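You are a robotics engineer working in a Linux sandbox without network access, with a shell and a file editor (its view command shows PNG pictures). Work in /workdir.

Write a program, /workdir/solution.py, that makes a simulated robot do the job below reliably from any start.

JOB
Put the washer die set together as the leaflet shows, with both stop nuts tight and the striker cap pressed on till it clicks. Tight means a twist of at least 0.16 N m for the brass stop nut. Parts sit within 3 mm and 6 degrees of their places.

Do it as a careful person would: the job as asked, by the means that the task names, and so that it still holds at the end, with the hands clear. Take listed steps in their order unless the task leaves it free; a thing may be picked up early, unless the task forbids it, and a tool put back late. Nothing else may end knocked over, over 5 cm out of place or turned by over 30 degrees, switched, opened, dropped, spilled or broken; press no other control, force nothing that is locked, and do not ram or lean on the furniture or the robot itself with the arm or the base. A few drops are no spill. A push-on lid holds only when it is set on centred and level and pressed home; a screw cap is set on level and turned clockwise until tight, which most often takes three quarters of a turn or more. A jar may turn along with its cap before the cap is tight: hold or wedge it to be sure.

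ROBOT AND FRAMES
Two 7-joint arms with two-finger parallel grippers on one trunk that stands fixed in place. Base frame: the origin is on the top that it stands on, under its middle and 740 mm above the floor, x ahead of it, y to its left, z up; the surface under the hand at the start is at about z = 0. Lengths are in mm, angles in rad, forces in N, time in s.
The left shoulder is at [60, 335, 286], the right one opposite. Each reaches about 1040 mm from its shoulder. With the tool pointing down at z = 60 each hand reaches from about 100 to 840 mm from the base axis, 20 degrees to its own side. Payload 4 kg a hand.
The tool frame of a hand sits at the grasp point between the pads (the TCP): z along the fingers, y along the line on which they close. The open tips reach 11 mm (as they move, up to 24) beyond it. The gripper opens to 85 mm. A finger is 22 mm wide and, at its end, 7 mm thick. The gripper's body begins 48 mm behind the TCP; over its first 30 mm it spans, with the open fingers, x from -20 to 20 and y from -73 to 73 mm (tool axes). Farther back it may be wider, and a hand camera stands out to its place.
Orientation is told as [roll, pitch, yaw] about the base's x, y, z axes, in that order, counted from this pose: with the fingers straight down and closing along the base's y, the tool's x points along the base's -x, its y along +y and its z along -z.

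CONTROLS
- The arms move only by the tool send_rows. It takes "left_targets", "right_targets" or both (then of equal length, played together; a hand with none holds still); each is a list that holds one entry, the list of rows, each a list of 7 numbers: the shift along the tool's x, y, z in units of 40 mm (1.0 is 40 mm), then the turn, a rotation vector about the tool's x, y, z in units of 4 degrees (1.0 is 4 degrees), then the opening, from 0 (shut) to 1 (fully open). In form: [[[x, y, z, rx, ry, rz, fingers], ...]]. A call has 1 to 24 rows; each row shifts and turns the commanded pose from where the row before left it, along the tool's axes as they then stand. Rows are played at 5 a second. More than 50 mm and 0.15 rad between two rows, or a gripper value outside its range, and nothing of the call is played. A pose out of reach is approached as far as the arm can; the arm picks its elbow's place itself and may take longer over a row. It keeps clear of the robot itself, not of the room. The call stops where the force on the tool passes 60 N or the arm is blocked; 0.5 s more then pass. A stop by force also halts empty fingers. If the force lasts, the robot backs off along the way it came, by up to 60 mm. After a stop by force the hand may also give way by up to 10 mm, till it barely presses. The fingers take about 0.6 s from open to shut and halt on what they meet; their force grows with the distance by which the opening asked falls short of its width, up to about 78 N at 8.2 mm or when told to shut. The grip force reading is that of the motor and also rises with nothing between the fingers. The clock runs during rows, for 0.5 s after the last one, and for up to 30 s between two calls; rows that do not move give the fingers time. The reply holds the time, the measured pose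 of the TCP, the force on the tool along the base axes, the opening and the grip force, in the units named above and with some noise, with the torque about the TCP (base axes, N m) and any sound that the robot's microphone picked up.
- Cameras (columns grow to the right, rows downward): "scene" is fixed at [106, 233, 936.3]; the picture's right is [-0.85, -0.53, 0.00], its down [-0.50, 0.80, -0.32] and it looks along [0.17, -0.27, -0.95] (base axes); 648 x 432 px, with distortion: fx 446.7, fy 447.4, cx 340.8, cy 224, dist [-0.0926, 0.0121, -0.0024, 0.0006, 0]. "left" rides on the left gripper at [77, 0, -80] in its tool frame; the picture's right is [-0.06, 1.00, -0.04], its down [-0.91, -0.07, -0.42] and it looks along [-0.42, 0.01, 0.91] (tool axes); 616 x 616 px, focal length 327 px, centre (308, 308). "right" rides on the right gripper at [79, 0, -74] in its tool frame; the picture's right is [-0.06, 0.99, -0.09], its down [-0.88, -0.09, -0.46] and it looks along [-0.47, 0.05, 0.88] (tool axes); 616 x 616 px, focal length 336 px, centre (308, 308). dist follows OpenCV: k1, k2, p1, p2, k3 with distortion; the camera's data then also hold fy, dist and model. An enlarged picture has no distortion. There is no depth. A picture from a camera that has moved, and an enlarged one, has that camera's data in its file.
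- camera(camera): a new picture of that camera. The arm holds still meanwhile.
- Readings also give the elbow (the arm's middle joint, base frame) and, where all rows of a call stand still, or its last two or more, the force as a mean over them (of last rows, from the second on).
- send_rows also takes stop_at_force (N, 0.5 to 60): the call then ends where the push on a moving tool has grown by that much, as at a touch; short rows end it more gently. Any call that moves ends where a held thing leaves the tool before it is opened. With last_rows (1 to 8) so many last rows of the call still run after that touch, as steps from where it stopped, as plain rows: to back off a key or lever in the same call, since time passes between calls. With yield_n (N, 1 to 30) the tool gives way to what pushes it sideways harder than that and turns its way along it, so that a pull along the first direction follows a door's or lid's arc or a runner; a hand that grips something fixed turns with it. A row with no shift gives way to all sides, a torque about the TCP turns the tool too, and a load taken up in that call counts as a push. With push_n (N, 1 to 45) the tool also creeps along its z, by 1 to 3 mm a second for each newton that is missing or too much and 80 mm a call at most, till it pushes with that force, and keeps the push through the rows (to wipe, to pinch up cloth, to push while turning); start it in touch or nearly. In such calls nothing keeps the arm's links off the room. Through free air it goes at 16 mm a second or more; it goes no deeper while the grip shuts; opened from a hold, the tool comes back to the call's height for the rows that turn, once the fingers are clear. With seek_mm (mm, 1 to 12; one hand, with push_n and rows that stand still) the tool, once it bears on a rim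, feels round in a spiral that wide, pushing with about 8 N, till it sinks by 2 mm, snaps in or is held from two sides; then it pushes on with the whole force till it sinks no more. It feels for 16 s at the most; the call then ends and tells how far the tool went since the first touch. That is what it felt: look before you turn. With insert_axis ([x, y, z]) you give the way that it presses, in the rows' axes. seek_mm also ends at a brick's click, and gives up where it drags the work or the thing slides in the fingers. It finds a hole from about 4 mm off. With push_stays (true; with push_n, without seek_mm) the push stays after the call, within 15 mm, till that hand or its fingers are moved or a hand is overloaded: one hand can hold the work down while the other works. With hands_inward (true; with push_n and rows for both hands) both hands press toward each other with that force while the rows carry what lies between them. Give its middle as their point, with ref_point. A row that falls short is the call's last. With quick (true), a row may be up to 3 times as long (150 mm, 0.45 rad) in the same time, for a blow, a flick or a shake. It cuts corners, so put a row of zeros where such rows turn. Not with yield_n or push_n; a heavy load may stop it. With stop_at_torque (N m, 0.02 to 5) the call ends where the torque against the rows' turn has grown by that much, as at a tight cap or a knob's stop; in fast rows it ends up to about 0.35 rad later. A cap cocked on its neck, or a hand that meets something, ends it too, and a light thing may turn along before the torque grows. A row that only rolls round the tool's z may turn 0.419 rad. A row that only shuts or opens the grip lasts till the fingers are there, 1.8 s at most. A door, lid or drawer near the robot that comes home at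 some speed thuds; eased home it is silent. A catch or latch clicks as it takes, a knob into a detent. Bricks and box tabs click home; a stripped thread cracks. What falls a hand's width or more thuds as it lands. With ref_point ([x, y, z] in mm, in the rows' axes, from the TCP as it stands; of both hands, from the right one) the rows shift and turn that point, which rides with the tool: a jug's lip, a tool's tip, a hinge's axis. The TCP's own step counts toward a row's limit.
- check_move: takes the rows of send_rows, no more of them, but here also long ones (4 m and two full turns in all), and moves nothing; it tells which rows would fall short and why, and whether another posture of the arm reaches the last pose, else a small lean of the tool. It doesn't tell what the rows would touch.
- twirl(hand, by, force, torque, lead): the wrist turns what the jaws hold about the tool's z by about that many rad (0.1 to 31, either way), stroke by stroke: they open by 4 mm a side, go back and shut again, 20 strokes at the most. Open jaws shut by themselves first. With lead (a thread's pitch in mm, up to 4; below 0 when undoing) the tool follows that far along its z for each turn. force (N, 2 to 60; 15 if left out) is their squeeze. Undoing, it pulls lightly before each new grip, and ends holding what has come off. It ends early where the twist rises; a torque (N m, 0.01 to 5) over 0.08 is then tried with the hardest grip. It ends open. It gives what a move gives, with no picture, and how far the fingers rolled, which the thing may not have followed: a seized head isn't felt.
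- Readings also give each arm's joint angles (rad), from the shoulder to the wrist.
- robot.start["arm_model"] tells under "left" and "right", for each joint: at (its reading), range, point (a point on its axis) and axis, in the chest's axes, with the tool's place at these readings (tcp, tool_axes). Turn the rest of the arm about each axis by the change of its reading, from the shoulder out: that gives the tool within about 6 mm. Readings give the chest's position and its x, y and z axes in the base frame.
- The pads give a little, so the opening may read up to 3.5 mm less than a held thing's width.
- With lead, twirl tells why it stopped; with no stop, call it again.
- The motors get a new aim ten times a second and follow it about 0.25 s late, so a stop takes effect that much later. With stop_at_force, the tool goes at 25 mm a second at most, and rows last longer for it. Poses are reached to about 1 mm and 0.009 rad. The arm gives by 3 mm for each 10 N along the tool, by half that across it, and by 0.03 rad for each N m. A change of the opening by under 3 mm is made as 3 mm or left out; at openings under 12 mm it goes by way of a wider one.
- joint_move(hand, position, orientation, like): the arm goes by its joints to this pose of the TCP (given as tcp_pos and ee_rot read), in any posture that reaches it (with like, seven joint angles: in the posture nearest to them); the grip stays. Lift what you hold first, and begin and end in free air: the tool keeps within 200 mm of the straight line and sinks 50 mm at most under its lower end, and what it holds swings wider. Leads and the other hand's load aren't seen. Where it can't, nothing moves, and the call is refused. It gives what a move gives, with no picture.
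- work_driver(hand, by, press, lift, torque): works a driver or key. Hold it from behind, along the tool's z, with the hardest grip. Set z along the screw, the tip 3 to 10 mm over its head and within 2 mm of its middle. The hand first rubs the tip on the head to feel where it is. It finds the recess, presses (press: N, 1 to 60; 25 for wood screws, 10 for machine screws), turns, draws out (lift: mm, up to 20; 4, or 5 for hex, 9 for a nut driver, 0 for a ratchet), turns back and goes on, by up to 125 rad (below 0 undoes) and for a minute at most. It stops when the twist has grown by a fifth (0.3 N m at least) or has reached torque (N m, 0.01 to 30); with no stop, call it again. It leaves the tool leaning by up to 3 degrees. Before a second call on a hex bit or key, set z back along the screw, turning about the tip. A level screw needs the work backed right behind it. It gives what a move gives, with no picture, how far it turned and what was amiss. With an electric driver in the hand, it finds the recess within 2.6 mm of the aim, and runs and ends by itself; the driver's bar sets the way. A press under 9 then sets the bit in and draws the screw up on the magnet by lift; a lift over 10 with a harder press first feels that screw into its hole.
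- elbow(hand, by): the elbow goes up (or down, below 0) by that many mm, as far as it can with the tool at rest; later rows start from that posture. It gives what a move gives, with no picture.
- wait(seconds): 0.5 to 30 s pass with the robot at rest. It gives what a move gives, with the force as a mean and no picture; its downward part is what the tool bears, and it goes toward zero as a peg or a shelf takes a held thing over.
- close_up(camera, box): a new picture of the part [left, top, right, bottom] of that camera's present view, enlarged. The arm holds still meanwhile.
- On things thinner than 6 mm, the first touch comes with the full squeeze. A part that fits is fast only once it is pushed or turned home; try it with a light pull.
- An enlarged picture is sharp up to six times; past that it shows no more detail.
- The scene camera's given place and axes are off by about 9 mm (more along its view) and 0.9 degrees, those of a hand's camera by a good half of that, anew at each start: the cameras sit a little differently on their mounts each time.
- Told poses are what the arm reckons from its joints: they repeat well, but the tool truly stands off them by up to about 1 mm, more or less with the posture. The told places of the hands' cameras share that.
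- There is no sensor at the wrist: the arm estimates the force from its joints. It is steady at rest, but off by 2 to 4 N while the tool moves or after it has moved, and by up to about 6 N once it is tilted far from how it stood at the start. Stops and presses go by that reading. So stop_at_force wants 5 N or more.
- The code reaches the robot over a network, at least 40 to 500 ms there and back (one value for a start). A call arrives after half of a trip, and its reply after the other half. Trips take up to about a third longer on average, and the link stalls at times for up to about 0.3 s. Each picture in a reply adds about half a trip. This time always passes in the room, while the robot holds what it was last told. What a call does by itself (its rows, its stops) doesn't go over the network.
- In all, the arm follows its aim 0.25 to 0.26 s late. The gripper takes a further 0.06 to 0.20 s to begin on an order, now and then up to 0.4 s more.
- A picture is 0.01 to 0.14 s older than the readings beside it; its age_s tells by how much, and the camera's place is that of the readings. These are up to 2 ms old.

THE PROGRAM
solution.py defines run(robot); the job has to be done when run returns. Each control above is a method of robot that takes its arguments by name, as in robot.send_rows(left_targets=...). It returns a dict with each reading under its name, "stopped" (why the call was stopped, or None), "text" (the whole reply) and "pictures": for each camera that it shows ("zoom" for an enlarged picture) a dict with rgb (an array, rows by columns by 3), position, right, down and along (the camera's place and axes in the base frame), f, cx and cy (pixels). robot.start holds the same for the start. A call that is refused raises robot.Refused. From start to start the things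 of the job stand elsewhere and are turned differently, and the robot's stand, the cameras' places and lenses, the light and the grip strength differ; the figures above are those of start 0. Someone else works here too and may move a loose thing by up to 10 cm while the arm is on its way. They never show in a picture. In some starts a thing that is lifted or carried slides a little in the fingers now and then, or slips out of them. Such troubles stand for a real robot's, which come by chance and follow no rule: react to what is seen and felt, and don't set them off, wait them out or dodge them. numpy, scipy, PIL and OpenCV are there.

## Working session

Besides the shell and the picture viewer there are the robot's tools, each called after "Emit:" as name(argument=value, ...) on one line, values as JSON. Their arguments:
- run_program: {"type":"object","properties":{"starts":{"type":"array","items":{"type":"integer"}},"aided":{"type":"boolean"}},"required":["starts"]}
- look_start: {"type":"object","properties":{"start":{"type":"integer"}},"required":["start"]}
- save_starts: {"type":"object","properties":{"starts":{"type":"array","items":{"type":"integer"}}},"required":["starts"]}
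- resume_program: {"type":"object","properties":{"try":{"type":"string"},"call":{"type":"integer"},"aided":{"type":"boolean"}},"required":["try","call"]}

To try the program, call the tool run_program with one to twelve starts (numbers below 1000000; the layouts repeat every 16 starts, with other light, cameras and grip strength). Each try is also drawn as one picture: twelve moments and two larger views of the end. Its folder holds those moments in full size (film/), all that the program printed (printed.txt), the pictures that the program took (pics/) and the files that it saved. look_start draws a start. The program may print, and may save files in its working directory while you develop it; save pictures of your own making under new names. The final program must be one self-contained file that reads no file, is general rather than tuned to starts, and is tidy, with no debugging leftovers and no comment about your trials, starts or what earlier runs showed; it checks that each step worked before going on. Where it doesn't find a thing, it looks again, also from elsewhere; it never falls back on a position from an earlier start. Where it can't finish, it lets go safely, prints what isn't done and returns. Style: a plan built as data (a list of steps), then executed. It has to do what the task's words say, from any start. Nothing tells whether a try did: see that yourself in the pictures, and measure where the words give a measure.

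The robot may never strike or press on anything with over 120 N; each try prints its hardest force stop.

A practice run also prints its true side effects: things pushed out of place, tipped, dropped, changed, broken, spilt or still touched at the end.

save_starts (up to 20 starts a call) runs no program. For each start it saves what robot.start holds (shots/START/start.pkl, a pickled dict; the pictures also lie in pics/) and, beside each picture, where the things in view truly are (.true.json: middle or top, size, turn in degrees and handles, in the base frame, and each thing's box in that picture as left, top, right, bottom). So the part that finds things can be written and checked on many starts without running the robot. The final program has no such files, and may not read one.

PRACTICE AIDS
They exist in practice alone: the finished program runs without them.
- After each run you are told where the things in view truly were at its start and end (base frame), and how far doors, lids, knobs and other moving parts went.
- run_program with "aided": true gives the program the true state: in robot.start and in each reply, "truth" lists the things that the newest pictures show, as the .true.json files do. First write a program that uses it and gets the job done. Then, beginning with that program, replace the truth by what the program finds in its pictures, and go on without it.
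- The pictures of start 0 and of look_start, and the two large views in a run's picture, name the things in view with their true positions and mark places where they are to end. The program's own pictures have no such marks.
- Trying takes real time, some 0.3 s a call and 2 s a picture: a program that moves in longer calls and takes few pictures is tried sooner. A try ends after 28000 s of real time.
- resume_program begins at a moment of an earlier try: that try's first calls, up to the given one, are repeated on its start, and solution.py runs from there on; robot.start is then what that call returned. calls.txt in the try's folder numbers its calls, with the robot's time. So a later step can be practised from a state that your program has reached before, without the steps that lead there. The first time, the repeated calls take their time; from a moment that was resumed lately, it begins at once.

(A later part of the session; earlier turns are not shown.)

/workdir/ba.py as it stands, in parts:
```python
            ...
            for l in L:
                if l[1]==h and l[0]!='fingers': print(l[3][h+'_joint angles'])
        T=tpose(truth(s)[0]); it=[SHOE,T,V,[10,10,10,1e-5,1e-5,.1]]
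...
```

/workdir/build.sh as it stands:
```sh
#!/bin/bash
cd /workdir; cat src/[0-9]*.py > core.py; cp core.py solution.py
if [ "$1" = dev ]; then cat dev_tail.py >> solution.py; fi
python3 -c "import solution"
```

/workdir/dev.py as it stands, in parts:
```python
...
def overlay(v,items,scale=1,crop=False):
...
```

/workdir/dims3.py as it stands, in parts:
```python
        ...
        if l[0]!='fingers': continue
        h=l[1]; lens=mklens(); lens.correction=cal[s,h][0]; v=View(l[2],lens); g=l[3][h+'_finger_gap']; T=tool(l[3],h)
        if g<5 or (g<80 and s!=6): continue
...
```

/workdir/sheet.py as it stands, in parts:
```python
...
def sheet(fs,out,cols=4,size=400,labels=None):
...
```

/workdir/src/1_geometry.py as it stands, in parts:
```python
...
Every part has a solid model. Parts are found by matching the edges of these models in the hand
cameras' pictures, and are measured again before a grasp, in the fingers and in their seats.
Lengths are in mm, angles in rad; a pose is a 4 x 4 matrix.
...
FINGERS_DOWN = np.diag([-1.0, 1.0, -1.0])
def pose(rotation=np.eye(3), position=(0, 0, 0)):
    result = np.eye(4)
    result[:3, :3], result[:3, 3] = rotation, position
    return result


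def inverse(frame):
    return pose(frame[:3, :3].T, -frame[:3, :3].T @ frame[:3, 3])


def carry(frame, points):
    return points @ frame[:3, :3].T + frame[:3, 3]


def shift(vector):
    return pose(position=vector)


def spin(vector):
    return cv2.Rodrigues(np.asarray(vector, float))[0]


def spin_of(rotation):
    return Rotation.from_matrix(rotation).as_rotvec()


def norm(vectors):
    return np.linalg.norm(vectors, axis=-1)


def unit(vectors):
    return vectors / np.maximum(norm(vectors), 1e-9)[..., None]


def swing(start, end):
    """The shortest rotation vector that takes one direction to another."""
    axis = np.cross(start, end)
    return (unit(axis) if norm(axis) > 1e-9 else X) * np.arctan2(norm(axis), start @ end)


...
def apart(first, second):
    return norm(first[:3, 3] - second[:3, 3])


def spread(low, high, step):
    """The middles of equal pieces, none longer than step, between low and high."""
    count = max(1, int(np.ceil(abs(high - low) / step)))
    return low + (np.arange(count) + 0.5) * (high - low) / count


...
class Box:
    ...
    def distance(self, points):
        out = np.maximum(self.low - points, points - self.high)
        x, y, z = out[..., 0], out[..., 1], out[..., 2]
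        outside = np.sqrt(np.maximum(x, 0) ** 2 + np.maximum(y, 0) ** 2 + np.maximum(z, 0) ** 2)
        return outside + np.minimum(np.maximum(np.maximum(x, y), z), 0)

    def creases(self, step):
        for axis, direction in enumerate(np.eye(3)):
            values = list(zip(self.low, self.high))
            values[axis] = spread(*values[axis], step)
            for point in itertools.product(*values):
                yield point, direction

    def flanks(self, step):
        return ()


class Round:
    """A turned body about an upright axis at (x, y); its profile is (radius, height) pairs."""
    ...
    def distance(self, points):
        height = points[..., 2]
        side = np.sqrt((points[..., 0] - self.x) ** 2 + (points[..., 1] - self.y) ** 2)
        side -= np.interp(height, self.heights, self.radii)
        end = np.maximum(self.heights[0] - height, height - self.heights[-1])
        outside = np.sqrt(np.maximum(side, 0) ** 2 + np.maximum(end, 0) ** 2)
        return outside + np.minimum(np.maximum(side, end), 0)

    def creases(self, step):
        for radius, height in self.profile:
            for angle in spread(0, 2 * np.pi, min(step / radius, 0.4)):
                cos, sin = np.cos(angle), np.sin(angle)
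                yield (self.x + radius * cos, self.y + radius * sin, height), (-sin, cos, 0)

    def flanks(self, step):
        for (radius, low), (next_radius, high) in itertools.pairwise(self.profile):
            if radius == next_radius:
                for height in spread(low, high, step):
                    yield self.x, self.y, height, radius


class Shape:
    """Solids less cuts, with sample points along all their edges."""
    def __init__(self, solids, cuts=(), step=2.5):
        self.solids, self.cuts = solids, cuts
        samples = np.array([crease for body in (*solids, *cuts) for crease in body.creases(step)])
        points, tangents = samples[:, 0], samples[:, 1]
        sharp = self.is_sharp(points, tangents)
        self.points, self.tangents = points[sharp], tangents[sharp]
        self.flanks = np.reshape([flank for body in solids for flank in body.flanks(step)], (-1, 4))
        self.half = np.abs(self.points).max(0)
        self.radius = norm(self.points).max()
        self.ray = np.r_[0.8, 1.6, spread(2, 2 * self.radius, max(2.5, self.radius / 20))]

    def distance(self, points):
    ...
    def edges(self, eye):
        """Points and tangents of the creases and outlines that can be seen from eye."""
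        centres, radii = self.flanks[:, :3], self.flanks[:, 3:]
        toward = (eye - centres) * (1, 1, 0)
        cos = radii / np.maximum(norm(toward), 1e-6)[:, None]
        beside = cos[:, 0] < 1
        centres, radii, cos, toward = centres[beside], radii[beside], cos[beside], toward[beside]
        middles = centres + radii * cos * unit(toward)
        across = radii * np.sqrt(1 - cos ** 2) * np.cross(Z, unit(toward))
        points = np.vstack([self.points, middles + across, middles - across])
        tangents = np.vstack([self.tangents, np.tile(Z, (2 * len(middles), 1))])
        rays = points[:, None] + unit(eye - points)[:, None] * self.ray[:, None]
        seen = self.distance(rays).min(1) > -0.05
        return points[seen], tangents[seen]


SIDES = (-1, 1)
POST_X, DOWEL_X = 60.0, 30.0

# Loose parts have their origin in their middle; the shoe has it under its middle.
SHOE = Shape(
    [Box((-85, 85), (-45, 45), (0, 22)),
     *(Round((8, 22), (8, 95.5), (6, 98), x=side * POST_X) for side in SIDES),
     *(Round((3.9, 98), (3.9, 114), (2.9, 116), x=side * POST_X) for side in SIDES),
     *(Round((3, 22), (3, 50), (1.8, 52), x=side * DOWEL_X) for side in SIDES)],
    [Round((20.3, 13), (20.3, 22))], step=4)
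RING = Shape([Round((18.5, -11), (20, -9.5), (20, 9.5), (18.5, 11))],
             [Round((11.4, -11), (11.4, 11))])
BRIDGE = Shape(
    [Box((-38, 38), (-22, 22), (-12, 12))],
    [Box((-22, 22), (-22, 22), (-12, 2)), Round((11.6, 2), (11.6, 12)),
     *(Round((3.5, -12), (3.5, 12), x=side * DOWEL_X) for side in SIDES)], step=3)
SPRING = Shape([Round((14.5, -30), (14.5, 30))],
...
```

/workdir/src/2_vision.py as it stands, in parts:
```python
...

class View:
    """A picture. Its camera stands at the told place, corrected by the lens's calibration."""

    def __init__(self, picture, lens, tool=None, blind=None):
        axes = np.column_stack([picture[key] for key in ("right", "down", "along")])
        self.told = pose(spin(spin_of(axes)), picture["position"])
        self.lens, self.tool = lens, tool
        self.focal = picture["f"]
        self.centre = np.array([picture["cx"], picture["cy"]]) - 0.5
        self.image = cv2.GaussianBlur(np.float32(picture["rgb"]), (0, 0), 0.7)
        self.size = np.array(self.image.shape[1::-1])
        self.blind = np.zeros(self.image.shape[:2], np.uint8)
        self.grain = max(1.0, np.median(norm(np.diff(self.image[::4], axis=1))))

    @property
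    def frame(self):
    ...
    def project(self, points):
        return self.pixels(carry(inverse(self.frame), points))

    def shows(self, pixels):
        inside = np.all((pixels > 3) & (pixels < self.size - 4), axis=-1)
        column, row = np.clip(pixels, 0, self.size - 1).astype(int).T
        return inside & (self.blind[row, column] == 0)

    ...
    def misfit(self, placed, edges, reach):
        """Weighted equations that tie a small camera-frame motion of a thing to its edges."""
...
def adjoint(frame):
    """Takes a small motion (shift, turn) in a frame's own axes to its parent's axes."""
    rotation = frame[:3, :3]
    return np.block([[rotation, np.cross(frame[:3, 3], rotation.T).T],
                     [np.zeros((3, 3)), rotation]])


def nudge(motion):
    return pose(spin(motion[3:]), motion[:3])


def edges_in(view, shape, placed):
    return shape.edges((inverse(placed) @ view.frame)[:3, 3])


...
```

```bash
cd /workdir; python3 - <<'EOF'
s=open('src/1_geometry.py').read()
s=s.replace('''        self.half = np.abs(self.points).max(0)
        self.radius = norm(self.points).max()
        self.ray = np.r_[0.8, 1.6, spread(2, 2 * self.radius, max(2.5, self.radius / 20))]
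''','''        hoops = [point for x, y, height, radius in self.flanks[::3]
                 for point, _ in Round((radius, height), x=x, y=y).creases(3 * step)]
        self.skin = np.vstack([self.points, *hoops])
        low, high = self.points.min(0), self.points.max(0)
        scatter = np.random.default_rng(0).uniform(low, high, (600, 3))
        self.flesh = scatter[self.distance(scatter) < -1.5][:30]
        self.middle = (low + high) / 2
        self.radius = norm(self.points - self.middle).max()
        self.ray = np.r_[0.8, 1.6, spread(2, 2 * self.radius, max(2.5, self.radius / 20))]
''')
s=s.replace('''        return points[seen], tangents[seen]

''','''        return points[seen], tangents[seen]

    def lowest(self, placed):
        return carry(placed, self.points)[:, 2].min()


def clearance(shape, placed, obstacles, enough=15.0):
    """The least distance, up to enough, between a shape and (shape, pose) obstacles."""
    least = enough
    for other, there in obstacles:
        relative = inverse(there) @ placed
        for one, two, frame in (shape, other, relative), (other, shape, inverse(relative)):
            points = carry(frame, one.skin)
            points = points[norm(points - two.middle) < two.radius + least]
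            if len(points):
                least = min(least, two.distance(points).min())
    return least

''')
s+='''
# The board has its origin in the middle of its top, the leaflet in the middle of its foot.
BOARD_THICKNESS, LEAFLET_SLOPE = 12.0, np.radians(60)
SLAB = Box((-270, 270), (-130, 130), (-BOARD_THICKNESS, 0))
HOLDER = Shape([Box((126, 174), (48, 96), (0, 24))], [Round((11.6, 2), (11.6, 24), x=150, y=72)], 4)
BOARD = Shape([SLAB, *HOLDER.solids], HOLDER.cuts, step=6)
GROUND = Shape([SLAB, Box((-900, 900), (-700, 700), (-200, -BOARD_THICKNESS))], step=60)
LEAFLET = Shape([Box((-210, 210), (0, 305), (-2, 0))], step=8)
ROBOT_BODY = Shape([Round((20, 0), (20, 900)), Box((-60, 70), (-50, 50), (0, 110)),
                    *(Round((50, 0), (50, 340), x=60, y=side * 330) for side in SIDES),
                    *(Box((5, 115), (side * 275, side * 385), (-20, 2)) for side in SIDES)], step=10)


def tip_reach(gap):
    """How far the finger tips stand beyond the TCP at an opening."""
    return np.sqrt(57 ** 2 - (gap / 2 - 6.2) ** 2) - 32.8


def hand_shape(gap, camera):
    """The gripper at an opening, with its camera and the wrist, in the tool's frame."""
    pad, tip, knuckle = gap / 2, tip_reach(gap), 62 + gap / 8
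    x, y, z = camera
    solids = [Box((-20, 20), (-knuckle, knuckle), (-100, -48)),
              Box((-54, -30), (-18, 18), (-124, -80)),
              Box((x - 20, x + 18), (y - 18, y + 18), (z - 38, z + 3)),
              Box((30, x), (-15, 15), (-125, -98)),
              Box((0, 80), (-66, 66), (-175, -130)),
              Round((48, -360), (48, -220), (38, -170), (38, -96))]
    for side in SIDES:
        for width, inner, outer, back, front in ((11, pad, pad + 7, tip - 39, tip),
                                                 (8, pad + 7, pad + 12, tip - 45, tip - 6),
                                                 (15, pad, pad + 30, tip - 58, tip - 39),
                                                 (20, 0.6 * pad, pad + 38, -50, tip - 52)):
            solids.append(Box((-width, width), (side * inner, side * outer), (back, front)))
    return Shape(solids, step=6)


def pad_outline(gap):
    """Points and tangents along the pads' edges that the hand's camera sees, in the tool's frame."""
    pad, tip = gap / 2, tip_reach(gap)
    lines = [((-11, pad, tip - 30), (-11, pad, tip - 5)),
             ((-7, pad, tip), (7, pad, tip)),
             ((10.2, pad + 1, tip - 1.6), (10.2, pad + 6.5, tip - 1.6)),
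             ((11, pad + 7.5, tip - 4), (11, pad + 7.5, tip - 20))]
    ends = np.array([np.multiply(line, (1, side, 1)) for side in SIDES for line in lines])
    points = np.linspace(ends[:, 0], ends[:, 1], 10).reshape(-1, 3)
    return points, np.tile(unit(ends[:, 1] - ends[:, 0]), (10, 1))
'''
open('src/1_geometry.py','w').write(s)

s=open('src/2_vision.py').read()
s=s.replace('def __init__(self, picture, lens, tool=None, blind=None):','def __init__(self, picture, lens, gap):')
s=s.replace('self.lens, self.tool = lens, tool','self.lens, self.gap = lens, gap\n        self.tool = self.told @ inverse(lens.mount)')
s=s.replace('''        axes = np.column_stack([picture[key] for key in ("right", "down", "along")])
        self.told = pose(spin(spin_of(axes)), picture["position"])
''','''        self.told = told_pose(picture)
''')
s=s.replace('''class View:''','''def told_pose(picture):
    axes = np.column_stack([picture[key] for key in ("right", "down", "along")])
    return pose(spin(spin_of(axes)), picture["position"])


class Lens:
    """A hand's camera: its told place on the tool, and the correction that calibration finds."""

    def __init__(self, picture, tool):
        self.mount = inverse(tool) @ told_pose(picture)
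        self.correction = np.eye(4)
        self.focal, self.size = picture["f"], np.array(picture["rgb"].shape[1::-1])
        self.centre = np.array([picture["cx"], picture["cy"]])
        self.shapes = {}

    def hand_shape(self, gap):
        key = round(gap), tuple(np.round((self.mount @ self.correction)[:3, 3]))
        if key not in self.shapes:
            self.shapes[key] = hand_shape(*key)
        return self.shapes[key]


class View:''')
s=s.replace('''        self.blind = np.zeros(self.image.shape[:2], np.uint8)
        self.grain = max(1.0, np.median(norm(np.diff(self.image[::4], axis=1))))
''','''        self.grain = max(1.0, np.median(norm(np.diff(self.image[::4], axis=1))))
        self.blind = self.fingers()
''')
s=s.replace('''    def shows(self, pixels):''','''    def fingers(self):
        """A mask of the pixels that the gripper covers."""
        mask = np.zeros(self.image.shape[:2], np.uint8)
        for body in self.lens.hand_shape(self.gap).solids:
            if isinstance(body, Box) and body.high[2] > -55:
                corners = np.array(list(itertools.product(*zip(body.low, body.high))))
                outline = cv2.convexHull(np.int32(self.project(carry(self.tool, corners))))
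                cv2.fillConvexPoly(mask, outline, 1)
        margin = 2 * int(self.focal / 180) + 1
        return cv2.dilate(mask, np.ones((margin, margin), np.uint8))

    def shows(self, pixels):''')
s+='''

def calibrate(lens, views, things, reaches):
    """Corrects a lens so that its views agree on the finger pads and on level things.

    things are (shape, guessed pose) pairs; gives their fitted poses.
    """
    poses = [placed for _, placed in things]
    prior = np.r_[5, 5, 5, 0.01, 0.01, 0.01, np.tile([20, 20, 20, 1e-5, 1e-5, 0.1], len(things))]
    for reach in reaches:
        edges = [[edges_in(view, shape, placed) for (shape, _), placed in zip(things, poses)]
                 for view in views]
        for _ in range(4):
            back = inverse(lens.correction)
            matrix, vector = np.diag(prior ** -2.0), np.zeros(len(prior))
            vector[:6] = np.r_[back[:3, 3], spin_of(back[:3, :3])] / prior[:6] ** 2
            for view, seen in zip(views, edges):
                rows, offsets, _ = view.misfit(view.tool, pad_outline(view.gap), reach)
                matrix[:6, :6] += rows.T @ rows
                vector[:6] -= rows.T @ offsets
                for index, placed in enumerate(poses):
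                    rows, offsets, _ = view.misfit(placed, seen[index], reach)
                    rows = np.c_[-rows, rows @ adjoint(inverse(view.frame) @ placed)]
                    columns = np.r_[0:6, 6 * index + 6:6 * index + 12]
                    matrix[np.ix_(columns, columns)] += rows.T @ rows
                    vector[columns] += rows.T @ offsets
            motions = np.linalg.solve(matrix, vector).reshape(-1, 6)
            lens.correction = lens.correction @ nudge(motions[0])
            poses = [placed @ nudge(motion) for placed, motion in zip(poses, motions[1:])]
    for view in views:
        view.blind = view.fingers()
    return poses
'''
open('src/2_vision.py','w').write(s)
EOF
cat > src/4_arm.py <<'EOF'


# ---------------------------------------------------------------- the arms

UPPER_ARM, FOREARM, WRIST_TO_TCP = 420.8, 314.3, 309.5
JOINT_LOW = np.array([-2.9, 0.1, -2.9, 0.25, -2.3, 0.2, -3.0])
JOINT_HIGH = np.array([2.9, 2.1, 2.9, 2.5, 2.3, 2.0, 3.0])
FULL_GAP = 85.0
SWING_HEIGHT = 300.0


class Setback(Exception):
    """A try at something has failed; it may be tried anew."""


class Hand:
    """One arm with its gripper and camera."""

    def __init__(self, robot, name):
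        self.robot, self.name = robot, name
        self.side = 1 if name == "left" else -1
        self.reply = robot.start
        self.aim = self.tool
        self.opening = min(self.gap, FULL_GAP)
        self.lens = Lens(robot.start["pictures"][name], self.tool)
        base = robot.start["arm_model"][name]["point"][0]
        self.shoulder = np.add(robot.start["chest position"], (base[0], base[1], 0))

    def reading(self, name):
        return np.array(self.reply[f"{self.name}_{name}"])

    @property
    def tool(self):
        turned = Rotation.from_euler("xyz", self.reading("ee_rot")).as_matrix()
        return pose(turned @ FINGERS_DOWN, self.reading("tcp_pos"))

    @property
    def gap(self):
        return float(self.reading("finger_gap"))

    def postures(self, tools):
        """The best joint angles for each tool pose, and their strain (inf: out of reach)."""
        swivels = np.linspace(-0.8, 1.2, 11)
        tools = np.repeat(np.reshape(tools, (-1, 4, 4)), len(swivels), axis=0)
        swivel = np.resize(swivels, len(tools))
        wrist = tools[:, :3, 3] - WRIST_TO_TCP * tools[:, :3, 2] - self.shoulder
        cos = (norm(wrist) ** 2 - UPPER_ARM ** 2 - FOREARM ** 2) / (2 * UPPER_ARM * FOREARM)
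        bend = np.arccos(np.clip(cos, -1, 1))
        rise = np.arctan2(FOREARM * np.sin(bend), UPPER_ARM + FOREARM * np.cos(bend))
        heading, dip = np.arctan2(wrist[:, 1], wrist[:, 0]), np.arccos(unit(wrist)[:, 2])
        upper = (Rotation.from_euler("ZYZ", np.c_[heading, dip, -self.side * swivel])
                 * Rotation.from_rotvec(np.outer(-rise, Y)))
        lower = upper * Rotation.from_rotvec(np.outer(bend, Y))
        flange = lower.inv() * Rotation.from_matrix(tools[:, :3, :3] * (-1, -1, 1))
        joints = np.c_[upper.as_euler("ZYZ"), bend, flange.as_euler("ZYZ")]
        joints[:, ::2] *= self.side * np.array([-1, 1, 1, 1])
        margin = np.minimum(joints - JOINT_LOW, JOINT_HIGH - joints)
        strain = (np.maximum(0, 1 - margin / 0.45) ** 2).sum(1) + (swivel - 0.35) ** 2
        strain = np.where(margin.min(1) > 0, strain, np.inf).reshape(-1, len(swivels))
        best = np.arange(len(strain)) * len(swivels) + strain.argmin(1)
        return joints[best], strain.min(1)

    def strain(self, tools):
        return self.postures(tools)[1]

    def path(self, targets, stride, turn):
        """Poses in even steps through the targets; the wrist rolls the way that it has room for."""
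        here, roll, result = self.aim, self.reading("joint angles")[6], []
        for target in targets:
            lean = swing(here[:3, 2], target[:3, 2])
            twist = spin_of((spin(lean) @ here[:3, :3]).T @ target[:3, :3])[2]
            (joints,), (strain,) = self.postures(target)
            if np.isfinite(strain) and abs(twist) > 0.3:
                twist += 2 * np.pi * round((self.side * (joints[6] - roll) - twist) / (2 * np.pi))
            count = int(max(apart(here, target) / stride, np.hypot(norm(lean), twist) / turn)) + 1
            for share in np.arange(1, count + 1) / count:
                result.append(pose(spin(share * lean) @ here[:3, :3] @ spin(share * twist * Z),
                                   (1 - share) * here[:3, 3] + share * target[:3, 3]))
            here, roll = target, roll + self.side * twist
        return result

    def rows(self, poses):
        steps = [inverse(last) @ new for last, new in itertools.pairwise([self.aim, *poses])]
        rows = [np.r_[step[:3, 3] / 40, spin_of(step[:3, :3]) / np.radians(4),
                      self.opening / FULL_GAP].tolist() for step in steps]
        return {f"{self.name}_targets": [rows]}

    def note(self, reply, aim=None):
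        """Takes in a reply, and keeps track of the pose that the arm is commanded to."""
        self.reply = reply
        if aim is None or reply["stopped"] or apart(aim, self.tool) > 2.5:
            self.aim = self.tool
        else:
            error = inverse(aim) @ self.tool
            self.aim = aim @ nudge(0.5 * np.r_[error[:3, 3], spin_of(error[:3, :3])])

    def play(self, poses, **options):
        """Sends the poses as rows. Gives the reason if the arm stopped on the way."""
        for first in range(0, len(poses), 24):
            batch = poses[first:first + 24]
            self.note(self.robot.send_rows(**self.rows(batch), **options), batch[-1])
            if self.reply["stopped"]:
                break
        return self.reply["stopped"]

    def can_go(self, *targets):
        poses = self.path(targets, 1000, 0.8)
        return len(poses) <= 24 and "short" not in self.robot.check_move(**self.rows(poses))["text"]

    def go(self, *targets, stride=35):
        """Moves through free air, and comes to rest at the last target."""
        stopped = self.play([*self.path(targets, stride, 0.14), targets[-1]])
        missed = norm(spin_of(self.tool[:3, :3].T @ targets[-1][:3, :3]))
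        if stopped or apart(self.tool, targets[-1]) > 4 or missed > 0.05:
            raise Setback(f"the {self.name} hand fell short: {stopped or 'out of reach'}")

    def feel(self, target, force, stride=5):
        """Moves slowly toward the target. Tells whether it met something on the way."""
        return bool(self.play(self.path([target], stride, 0.05), stop_at_force=force))

    def hold_still(self, count, **options):
        """Rows that stand still, for a push or a search by touch."""
        self.note(self.robot.send_rows(**self.rows([self.aim] * count), **options))

    def grip(self, opening):
        self.opening = float(np.clip(opening, 0, FULL_GAP))
        self.play([self.aim])

    def raised(self, height, tool=None):
        tool = self.aim if tool is None else tool
        return shift(Z * max(0, height - tool[2, 3])) @ tool

    def swing_to(self, target):
        """Rises, then goes by the joints to a high pose, in the arm's best posture for it."""
        (joints,), (strain,) = self.postures(target)
        like = {"like": joints.tolist()} if np.isfinite(strain) else {}
        if self.aim[2, 3] < SWING_HEIGHT - 10:
            self.play(self.path([self.raised(SWING_HEIGHT)], 35, 0.14))
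        angles = Rotation.from_matrix(target[:3, :3] @ FINGERS_DOWN).as_euler("xyz")
        self.note(self.robot.joint_move(hand=self.name, position=target[:3, 3].tolist(),
                                        orientation=angles.tolist(), **like), target)
        self.go(target)

    def park(self):
        rest = pose(spin(0.9 * self.side * Z) @ FINGERS_DOWN, (380, 560 * self.side, 330))
        if apart(self.tool, rest) > 20:
            self.swing_to(rest)

    def look(self, points=None, margin=10.0):
        """A picture, enlarged round the points if there are any."""
        if points is not None:
            lens = self.lens
            local = carry(inverse(self.tool @ lens.mount @ lens.correction), points)
            depth = np.maximum(local[:, 2:], 30)
            pixels = lens.centre + lens.focal * local[:, :2] / depth
            low, high = pixels.min(0), pixels.max(0)
            side = int(max((high - low).max() + 2 * margin * lens.focal / depth.mean(), 130))
            if side < lens.size.min():
                corner = np.clip((low + high - side) / 2, 0, lens.size - side).astype(int)
                box = np.r_[corner, corner + side].tolist()
                reply = self.robot.close_up(camera=self.name, box=box)
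                return View(reply["pictures"]["zoom"], lens, self.gap)
        return View(self.robot.camera(camera=self.name)["pictures"][self.name], self.lens, self.gap)
EOF
cat > dev_tail.py <<'EOF'


def run(robot):
    import pickle
    hands = [Hand(robot, n) for n in ("left", "right")]
    log = []
    for hand, other in (hands, hands[::-1]):
        other.park()
        s = hand.side
        for k, (x, y, yaw) in enumerate(((370, 260, 0.3), (330, 20, 0.0))):
            T = pose(spin(s * yaw * Z) @ spin(0.15 * Y) @ FINGERS_DOWN, (x, s * y, 380))
            (hand.go if k else hand.swing_to)(T)
            print(hand.reading("joint angles"), np.round(hand.postures(T)[0], 2), np.round(hand.strain(T), 2), file=open('post.txt','a'))
            log.append((hand.name, robot.camera(camera=hand.name)["pictures"][hand.name], hand.gap))
    pickle.dump((robot.start, log), open("log.pkl", "wb"))
EOF
./build.sh dev
```

```text
(no output)
```

Emit:
run_program(starts=[0,3,4,6,7,11,13,15])

```text
start 0: the program ran to its end; ended at 24 s after 15 calls; force stops 0; side effects: none; picture: runs/007_start0/film.png
truly, at the start (base frame, mm): die shoe middle [355.0, -19.0, 70.0], turned -82.0 degrees; die ring middle [325.0, 127.0, 23.0], turned 66.0 degrees; yellow stripper bridge middle [382.0, 217.0, 24.0], turned -18.0 degrees; blue die spring middle [204.0, 196.0, 42.0], turned 112.0 degrees; blue die spring middle [346.0, -191.0, 42.0], turned 12.0 degrees; punch plate middle [268.0, -12.0, 20.0], turned 99.0 degrees; blanking punch middle [215.0, 122.0, 48.0], turned 8.0 degrees; red striker cap middle [500.0, -78.0, 17.0], turned -87.0 degrees; brass stop nut middle [395.0, -254.0, 21.0], turned 47.0 degrees; brass stop nut middle [211.0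, -223.0, 9.0], turned -69.0 degrees; washer die set leaflet middle [609.0, 11.0, 132.0], turned -85.0 degrees; washer die set kit board middle [346.0, -13.0, 18.0], turned -85.0 degrees
truly, at the end (base frame, mm): die shoe middle [355.0, -19.0, 70.0], turned -82.0 degrees; die ring middle [325.0, 127.0, 23.0], turned 66.0 degrees; yellow stripper bridge middle [382.0, 217.0, 24.0], turned -18.0 degrees; blue die spring middle [204.0, 196.0, 42.0], turned 112.0 degrees; blue die spring middle [346.0, -191.0, 42.0], turned 12.0 degrees; punch plate middle [268.0, -12.0, 20.0], turned 99.0 degrees; blanking punch middle [215.0, 122.0, 48.0], turned 8.0 degrees; red striker cap middle [500.0, -78.0, 17.0], turned -87.0 degrees; brass stop nut middle [395.0, -254.0, 21.0], turned 47.0 degrees; brass stop nut middle [211.0, -223.0, 9.0], turned -69.0 degrees; washer die set kit board middle [346.0, -13.0, 18.0], turned -85.0 degrees; washer die set leaflet middle [609.0, 11.0, 132.0], turned -85.0 degrees

start 3: the program ran to its end; ended at 38 s after 15 calls; force stops 0; side effects: none; picture: runs/007_start3/film.png
truly, at the start (base frame, mm): die shoe middle [435.0, 71.0, 69.0], turned 86.0 degrees; die ring middle [439.0, 257.0, 22.0], turned 170.0 degrees; yellow stripper bridge middle [360.0, 284.0, 23.0], turned 73.0 degrees; blue die spring middle [221.0, 365.0, 29.0], turned 113.0 degrees; blue die spring middle [373.0, 351.0, 41.0], turned -150.0 degrees; punch plate middle [245.0, 187.0, 19.0], turned -66.0 degrees; blanking punch middle [428.0, -123.0, 47.0], turned -115.0 degrees; red striker cap middle [493.0, -102.0, 22.0], turned -110.0 degrees; brass stop nut middle [235.0, -91.0, 10.0], turned -179.0 degrees; brass stop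 nut middle [292.0, -220.0, 8.0], turned -15.0 degrees; washer die set leaflet middle [612.0, 208.0, 132.0], turned -83.0 degrees; washer die set kit board middle [360.0, 93.0, 17.0], turned -84.0 degrees
truly, at the end (base frame, mm): die shoe middle [435.0, 71.0, 69.0], turned 86.0 degrees; die ring middle [439.0, 257.0, 22.0], turned 170.0 degrees; yellow stripper bridge middle [360.0, 284.0, 23.0], turned 73.0 degrees; blue die spring middle [221.0, 365.0, 29.0], turned 113.0 degrees; blue die spring middle [373.0, 351.0, 41.0], turned -150.0 degrees; punch plate middle [245.0, 187.0, 19.0], turned -66.0 degrees; blanking punch middle [428.0, -123.0, 47.0], turned -115.0 degrees; red striker cap middle [493.0, -102.0, 22.0], turned -110.0 degrees; brass stop nut middle [235.0, -91.0, 10.0], turned -179.0 degrees; brass stop nut middle [292.0, -220.0, 8.0], turned -15.0 degrees; washer die set kit board middle [360.0, 93.0, 17.0], turned -84.0 degrees

start 4: the program ran to its end; ended at 23 s after 15 calls; force stops 0; side effects: none; picture: runs/007_start4/film.png
truly, at the start (base frame, mm): die shoe middle [404.0, 30.0, 68.0], turned -133.0 degrees; die ring middle [461.0, -162.0, 21.0], turned -153.0 degrees; yellow stripper bridge middle [322.0, 197.0, 22.0], turned -121.0 degrees; blue die spring middle [143.0, 242.0, 12.0], turned -80.0 degrees; blue die spring middle [174.0, 346.0, 12.0], turned -168.0 degrees; punch plate middle [266.0, 36.0, 18.0], turned 97.0 degrees; blanking punch middle [429.0, 159.0, 46.0], turned 48.0 degrees; red striker cap middle [397.0, 248.0, 21.0], turned -102.0 degrees; brass stop nut middle [337.0, -168.0, 19.0], turned 45.0 degrees; brass stop nut middle [266.0, -186.0, 19.0], turned 174.0 degrees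; washer die set leaflet middle [608.0, 77.0, 130.0], turned -83.0 degrees; washer die set kit board middle [346.0, 46.0, 16.0], turned -83.0 degrees
truly, at the end (base frame, mm): die shoe middle [404.0, 30.0, 68.0], turned -133.0 degrees; die ring middle [461.0, -162.0, 21.0], turned -153.0 degrees; yellow stripper bridge middle [322.0, 197.0, 22.0], turned -121.0 degrees; blue die spring middle [143.0, 242.0, 12.0], turned -80.0 degrees; blue die spring middle [174.0, 346.0, 12.0], turned -168.0 degrees; punch plate middle [266.0, 36.0, 18.0], turned 97.0 degrees; blanking punch middle [429.0, 159.0, 46.0], turned 48.0 degrees; red striker cap middle [397.0, 248.0, 21.0], turned -102.0 degrees; brass stop nut middle [337.0, -168.0, 19.0], turned 45.0 degrees; brass stop nut middle [266.0, -186.0, 19.0], turned 174.0 degrees; washer die set kit board middle [346.0, 46.0, 16.0], turned -83.0 degrees; washer die set leaflet middle [608.0, 77.0, 130.0], turned -83.0 degrees

start 6: the program ran to its end; ended at 36 s after 15 calls; force stops 0; side effects: none; picture: runs/007_start6/film.png
truly, at the start (base frame, mm): die shoe middle [361.0, 64.0, 65.0], turned -90.0 degrees; die ring middle [477.0, -98.0, 18.0], turned -46.0 degrees; yellow stripper bridge middle [368.0, 268.0, 19.0], turned -92.0 degrees; blue die spring middle [292.0, 172.0, 37.0], turned -98.0 degrees; blue die spring middle [145.0, 221.0, 10.0], turned 95.0 degrees; punch plate middle [222.0, 302.0, 13.0], turned -171.0 degrees; blanking punch middle [368.0, -105.0, 43.0], turned -144.0 degrees; red striker cap middle [418.0, 188.0, 18.0], turned -156.0 degrees; brass stop nut middle [260.0, -133.0, 16.0], turned 169.0 degrees; brass stop nut middle [219.0, -222.0, 6.0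], turned -4.0 degrees; washer die set leaflet middle [599.0, 65.0, 128.0], turned -84.0 degrees; washer die set kit board middle [335.0, 38.0, 13.0], turned -84.0 degrees
truly, at the end (base frame, mm): die shoe middle [361.0, 64.0, 65.0], turned -90.0 degrees; die ring middle [477.0, -98.0, 18.0], turned -46.0 degrees; yellow stripper bridge middle [368.0, 268.0, 19.0], turned -92.0 degrees; blue die spring middle [292.0, 172.0, 37.0], turned -98.0 degrees; blue die spring middle [145.0, 221.0, 10.0], turned 95.0 degrees; punch plate middle [222.0, 302.0, 13.0], turned -171.0 degrees; blanking punch middle [368.0, -105.0, 43.0], turned -144.0 degrees; red striker cap middle [418.0, 188.0, 18.0], turned -156.0 degrees; brass stop nut middle [260.0, -133.0, 16.0], turned 169.0 degrees; brass stop nut middle [219.0, -222.0, 6.0], turned -4.0 degrees; washer die set kit board middle [335.0, 38.0, 13.0], turned -84.0 degrees; washer die set leaflet middle [599.0, 65.0, 128.0], turned -84.0 degrees

start 7: the program ran to its end; ended at 25 s after 14 calls; force stops 0; side effects: none; picture: runs/007_start7/film.png
truly, at the start (base frame, mm): die shoe middle [378.0, 58.0, 67.0], turned -94.0 degrees; die ring middle [425.0, 212.0, 20.0], turned 121.0 degrees; yellow stripper bridge middle [316.0, 213.0, 21.0], turned 72.0 degrees; blue die spring middle [313.0, 302.0, 39.0], turned -150.0 degrees; blue die spring middle [374.0, -83.0, 39.0], turned -106.0 degrees; punch plate middle [240.0, 28.0, 17.0], turned -140.0 degrees; blanking punch middle [233.0, 183.0, 45.0], turned 167.0 degrees; red striker cap middle [410.0, -157.0, 20.0], turned -6.0 degrees; brass stop nut middle [231.0, 106.0, 18.0], turned -102.0 degrees; brass stop nut middle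 [226.0, -167.0, 9.0], turned -14.0 degrees; washer die set leaflet middle [596.0, 86.0, 129.0], turned -85.0 degrees; washer die set kit board middle [353.0, 51.0, 15.0], turned -85.0 degrees
truly, at the end (base frame, mm): die shoe middle [378.0, 58.0, 67.0], turned -94.0 degrees; die ring middle [425.0, 212.0, 20.0], turned 121.0 degrees; yellow stripper bridge middle [316.0, 213.0, 21.0], turned 72.0 degrees; blue die spring middle [313.0, 302.0, 39.0], turned -150.0 degrees; blue die spring middle [374.0, -83.0, 39.0], turned -106.0 degrees; punch plate middle [240.0, 28.0, 17.0], turned -140.0 degrees; blanking punch middle [233.0, 183.0, 45.0], turned 167.0 degrees; red striker cap middle [410.0, -157.0, 20.0], turned -6.0 degrees; brass stop nut middle [231.0, 106.0, 18.0], turned -102.0 degrees; brass stop nut middle [226.0, -167.0, 9.0], turned -14.0 degrees; washer die set kit board middle [353.0, 51.0, 15.0], turned -85.0 degrees; washer die set leaflet middle [596.0, 86.0, 129.0], turned -85.0 degrees

start 11: the program ran to its end; ended at 42 s after 15 calls; force stops 0; side effects: none; picture: runs/007_start11/film.png
truly, at the start (base frame, mm): die shoe middle [394.0, -65.0, 62.0], turned -93.0 degrees; die ring middle [440.0, -265.0, 15.0], turned -61.0 degrees; yellow stripper bridge middle [439.0, 125.0, 16.0], turned -169.0 degrees; blue die spring middle [384.0, 262.0, 6.0], turned 179.0 degrees; blue die spring middle [306.0, 105.0, 34.0], turned -29.0 degrees; punch plate middle [251.0, -68.0, 12.0], turned -131.0 degrees; blanking punch middle [520.0, -145.0, 7.0], turned 89.0 degrees; red striker cap middle [475.0, -39.0, 15.0], turned -99.0 degrees; brass stop nut middle [380.0, -299.0, 13.0], turned 2.0 degrees;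 brass stop nut middle [189.0, -272.0, 1.0], turned 18.0 degrees; washer die set leaflet middle [657.0, -73.0, 124.0], turned -93.0 degrees; washer die set kit board middle [359.0, -63.0, 10.0], turned -93.0 degrees
truly, at the end (base frame, mm): die shoe middle [394.0, -65.0, 62.0], turned -93.0 degrees; die ring middle [440.0, -265.0, 15.0], turned -61.0 degrees; yellow stripper bridge middle [439.0, 125.0, 16.0], turned -169.0 degrees; blue die spring middle [384.0, 262.0, 6.0], turned 179.0 degrees; blue die spring middle [306.0, 105.0, 34.0], turned -29.0 degrees; punch plate middle [251.0, -68.0, 12.0], turned -131.0 degrees; blanking punch middle [520.0, -145.0, 7.0], turned 89.0 degrees; red striker cap middle [475.0, -39.0, 15.0], turned -99.0 degrees; brass stop nut middle [380.0, -299.0, 13.0], turned 2.0 degrees; brass stop nut middle [189.0, -272.0, 1.0], turned 18.0 degrees; washer die set kit board middle [359.0, -63.0, 10.0], turned -93.0 degrees; washer die set leaflet middle [657.0, -73.0, 124.0], turned -93.0 degrees

start 13: the program ran to its end; ended at 38 s after 15 calls; force stops 0; side effects: none; picture: runs/007_start13/film.png
truly, at the start (base frame, mm): die shoe middle [359.0, -19.0, 64.0], turned 84.0 degrees; die ring middle [385.0, 103.0, 17.0], turned -114.0 degrees; yellow stripper bridge middle [276.0, 118.0, 18.0], turned 112.0 degrees; blue die spring middle [167.0, 132.0, 36.0], turned 163.0 degrees; blue die spring middle [109.0, 248.0, 9.0], turned -96.0 degrees; punch plate middle [170.0, -9.0, 14.0], turned -167.0 degrees; blanking punch middle [337.0, -209.0, 42.0], turned 53.0 degrees; red striker cap middle [284.0, -191.0, 17.0], turned 155.0 degrees; brass stop nut middle [177.0, -177.0, 15.0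], turned 131.0 degrees; brass stop nut middle [184.0, -291.0, 7.0], turned -68.0 degrees; washer die set leaflet middle [538.0, -23.0, 127.0], turned -93.0 degrees; washer die set kit board middle [274.0, -8.0, 12.0], turned -93.0 degrees; narrow flattened carton middle [892.0, -531.0, 138.0], turned -93.0 degrees
truly, at the end (base frame, mm): die shoe middle [359.0, -19.0, 64.0], turned 84.0 degrees; die ring middle [385.0, 103.0, 17.0], turned -114.0 degrees; yellow stripper bridge middle [276.0, 118.0, 18.0], turned 112.0 degrees; blue die spring middle [167.0, 132.0, 36.0], turned 163.0 degrees; blue die spring middle [109.0, 248.0, 9.0], turned -96.0 degrees; punch plate middle [170.0, -9.0, 14.0], turned -167.0 degrees; blanking punch middle [337.0, -209.0, 42.0], turned 53.0 degrees; red striker cap middle [284.0, -191.0, 17.0], turned 155.0 degrees; brass stop nut middle [177.0, -177.0, 15.0], turned 131.0 degrees; brass stop nut middle [184.0, -291.0, 7.0], turned -68.0 degrees; washer die set leaflet middle [538.0, -23.0, 127.0], turned -93.0 degrees; washer die set kit board middle [274.0, -8.0, 12.0], turned -93.0 degrees

start 15: the program ran to its end; ended at 35 s after 15 calls; force stops 0; side effects: none; picture: runs/007_start15/film.png
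truly, at the start (base frame, mm): die shoe middle [352.0, 154.0, 70.0], turned -77.0 degrees; die ring middle [465.0, 153.0, 23.0], turned 111.0 degrees; yellow stripper bridge middle [366.0, 329.0, 24.0], turned 164.0 degrees; blue die spring middle [280.0, 378.0, 42.0], turned 117.0 degrees; blue die spring middle [369.0, -33.0, 42.0], turned -164.0 degrees; punch plate middle [223.0, 135.0, 20.0], turned 97.0 degrees; blanking punch middle [334.0, 9.0, 48.0], turned 88.0 degrees; red striker cap middle [488.0, 1.0, 23.0], turned 104.0 degrees; brass stop nut middle [456.0, -89.0, 21.0], turned 170.0 degrees; brass stop nut middle [229.0, -137.0, 11.0], turned -18.0 degrees; washer die set kit board middle [342.0, 135.0, 18.0], turned -83.0 degrees; washer die set leaflet middle [605.0, 165.0, 133.0], turned -83.0 degrees
truly, at the end (base frame, mm): die shoe middle [352.0, 154.0, 70.0], turned -77.0 degrees; die ring middle [465.0, 153.0, 23.0], turned 111.0 degrees; yellow stripper bridge middle [366.0, 329.0, 24.0], turned 164.0 degrees; blue die spring middle [280.0, 378.0, 42.0], turned 117.0 degrees; blue die spring middle [369.0, -33.0, 42.0], turned -164.0 degrees; punch plate middle [223.0, 135.0, 20.0], turned 97.0 degrees; blanking punch middle [334.0, 9.0, 48.0], turned 88.0 degrees; red striker cap middle [488.0, 1.0, 23.0], turned 104.0 degrees; brass stop nut middle [456.0, -89.0, 21.0], turned 170.0 degrees; brass stop nut middle [229.0, -137.0, 11.0], turned -18.0 degrees; washer die set kit board middle [342.0, 135.0, 18.0], turned -83.0 degrees; washer die set leaflet middle [605.0, 165.0, 133.0], turned -83.0 degrees
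```

```bash
cd /workdir
cat runs/007_start3/post.txt; python3 - <<'EOF'
from dev import *
ims=[]
for s in (3,6,13):
    st,L=pickle.load(open(f'runs/007_start{s}/log.pkl','rb')); R=types.SimpleNamespace(start=st)
    H={n:Hand(R,n) for n in ('left','right')}
    ims+=[overlay(View(p,H[h].lens,g),[]) for h,p,g in L]
sheet.sheet(ims,'tmp/a.png',4,400)
EOF
```

```text
[-0.84   0.426 -1.489  1.496  0.302  1.696  2.204] [[-0.91  0.39 -1.54  1.52  0.27  1.69  2.22]] [0.3]
[ 0.11   0.56  -1.253  1.237  0.394  1.742  1.881] [[ 0.24  0.4  -0.85  1.26  0.16  1.68  2.09]] [0.21]
[-0.846  0.421 -1.489  1.496  0.298  1.693  2.215] [[-0.91  0.39 -1.54  1.52  0.27  1.69  2.22]] [0.3]
[ 0.11   0.562 -1.25   1.239  0.394  1.737  1.883] [[ 0.24  0.4  -0.85  1.26  0.16  1.68  2.09]] [0.21]
```

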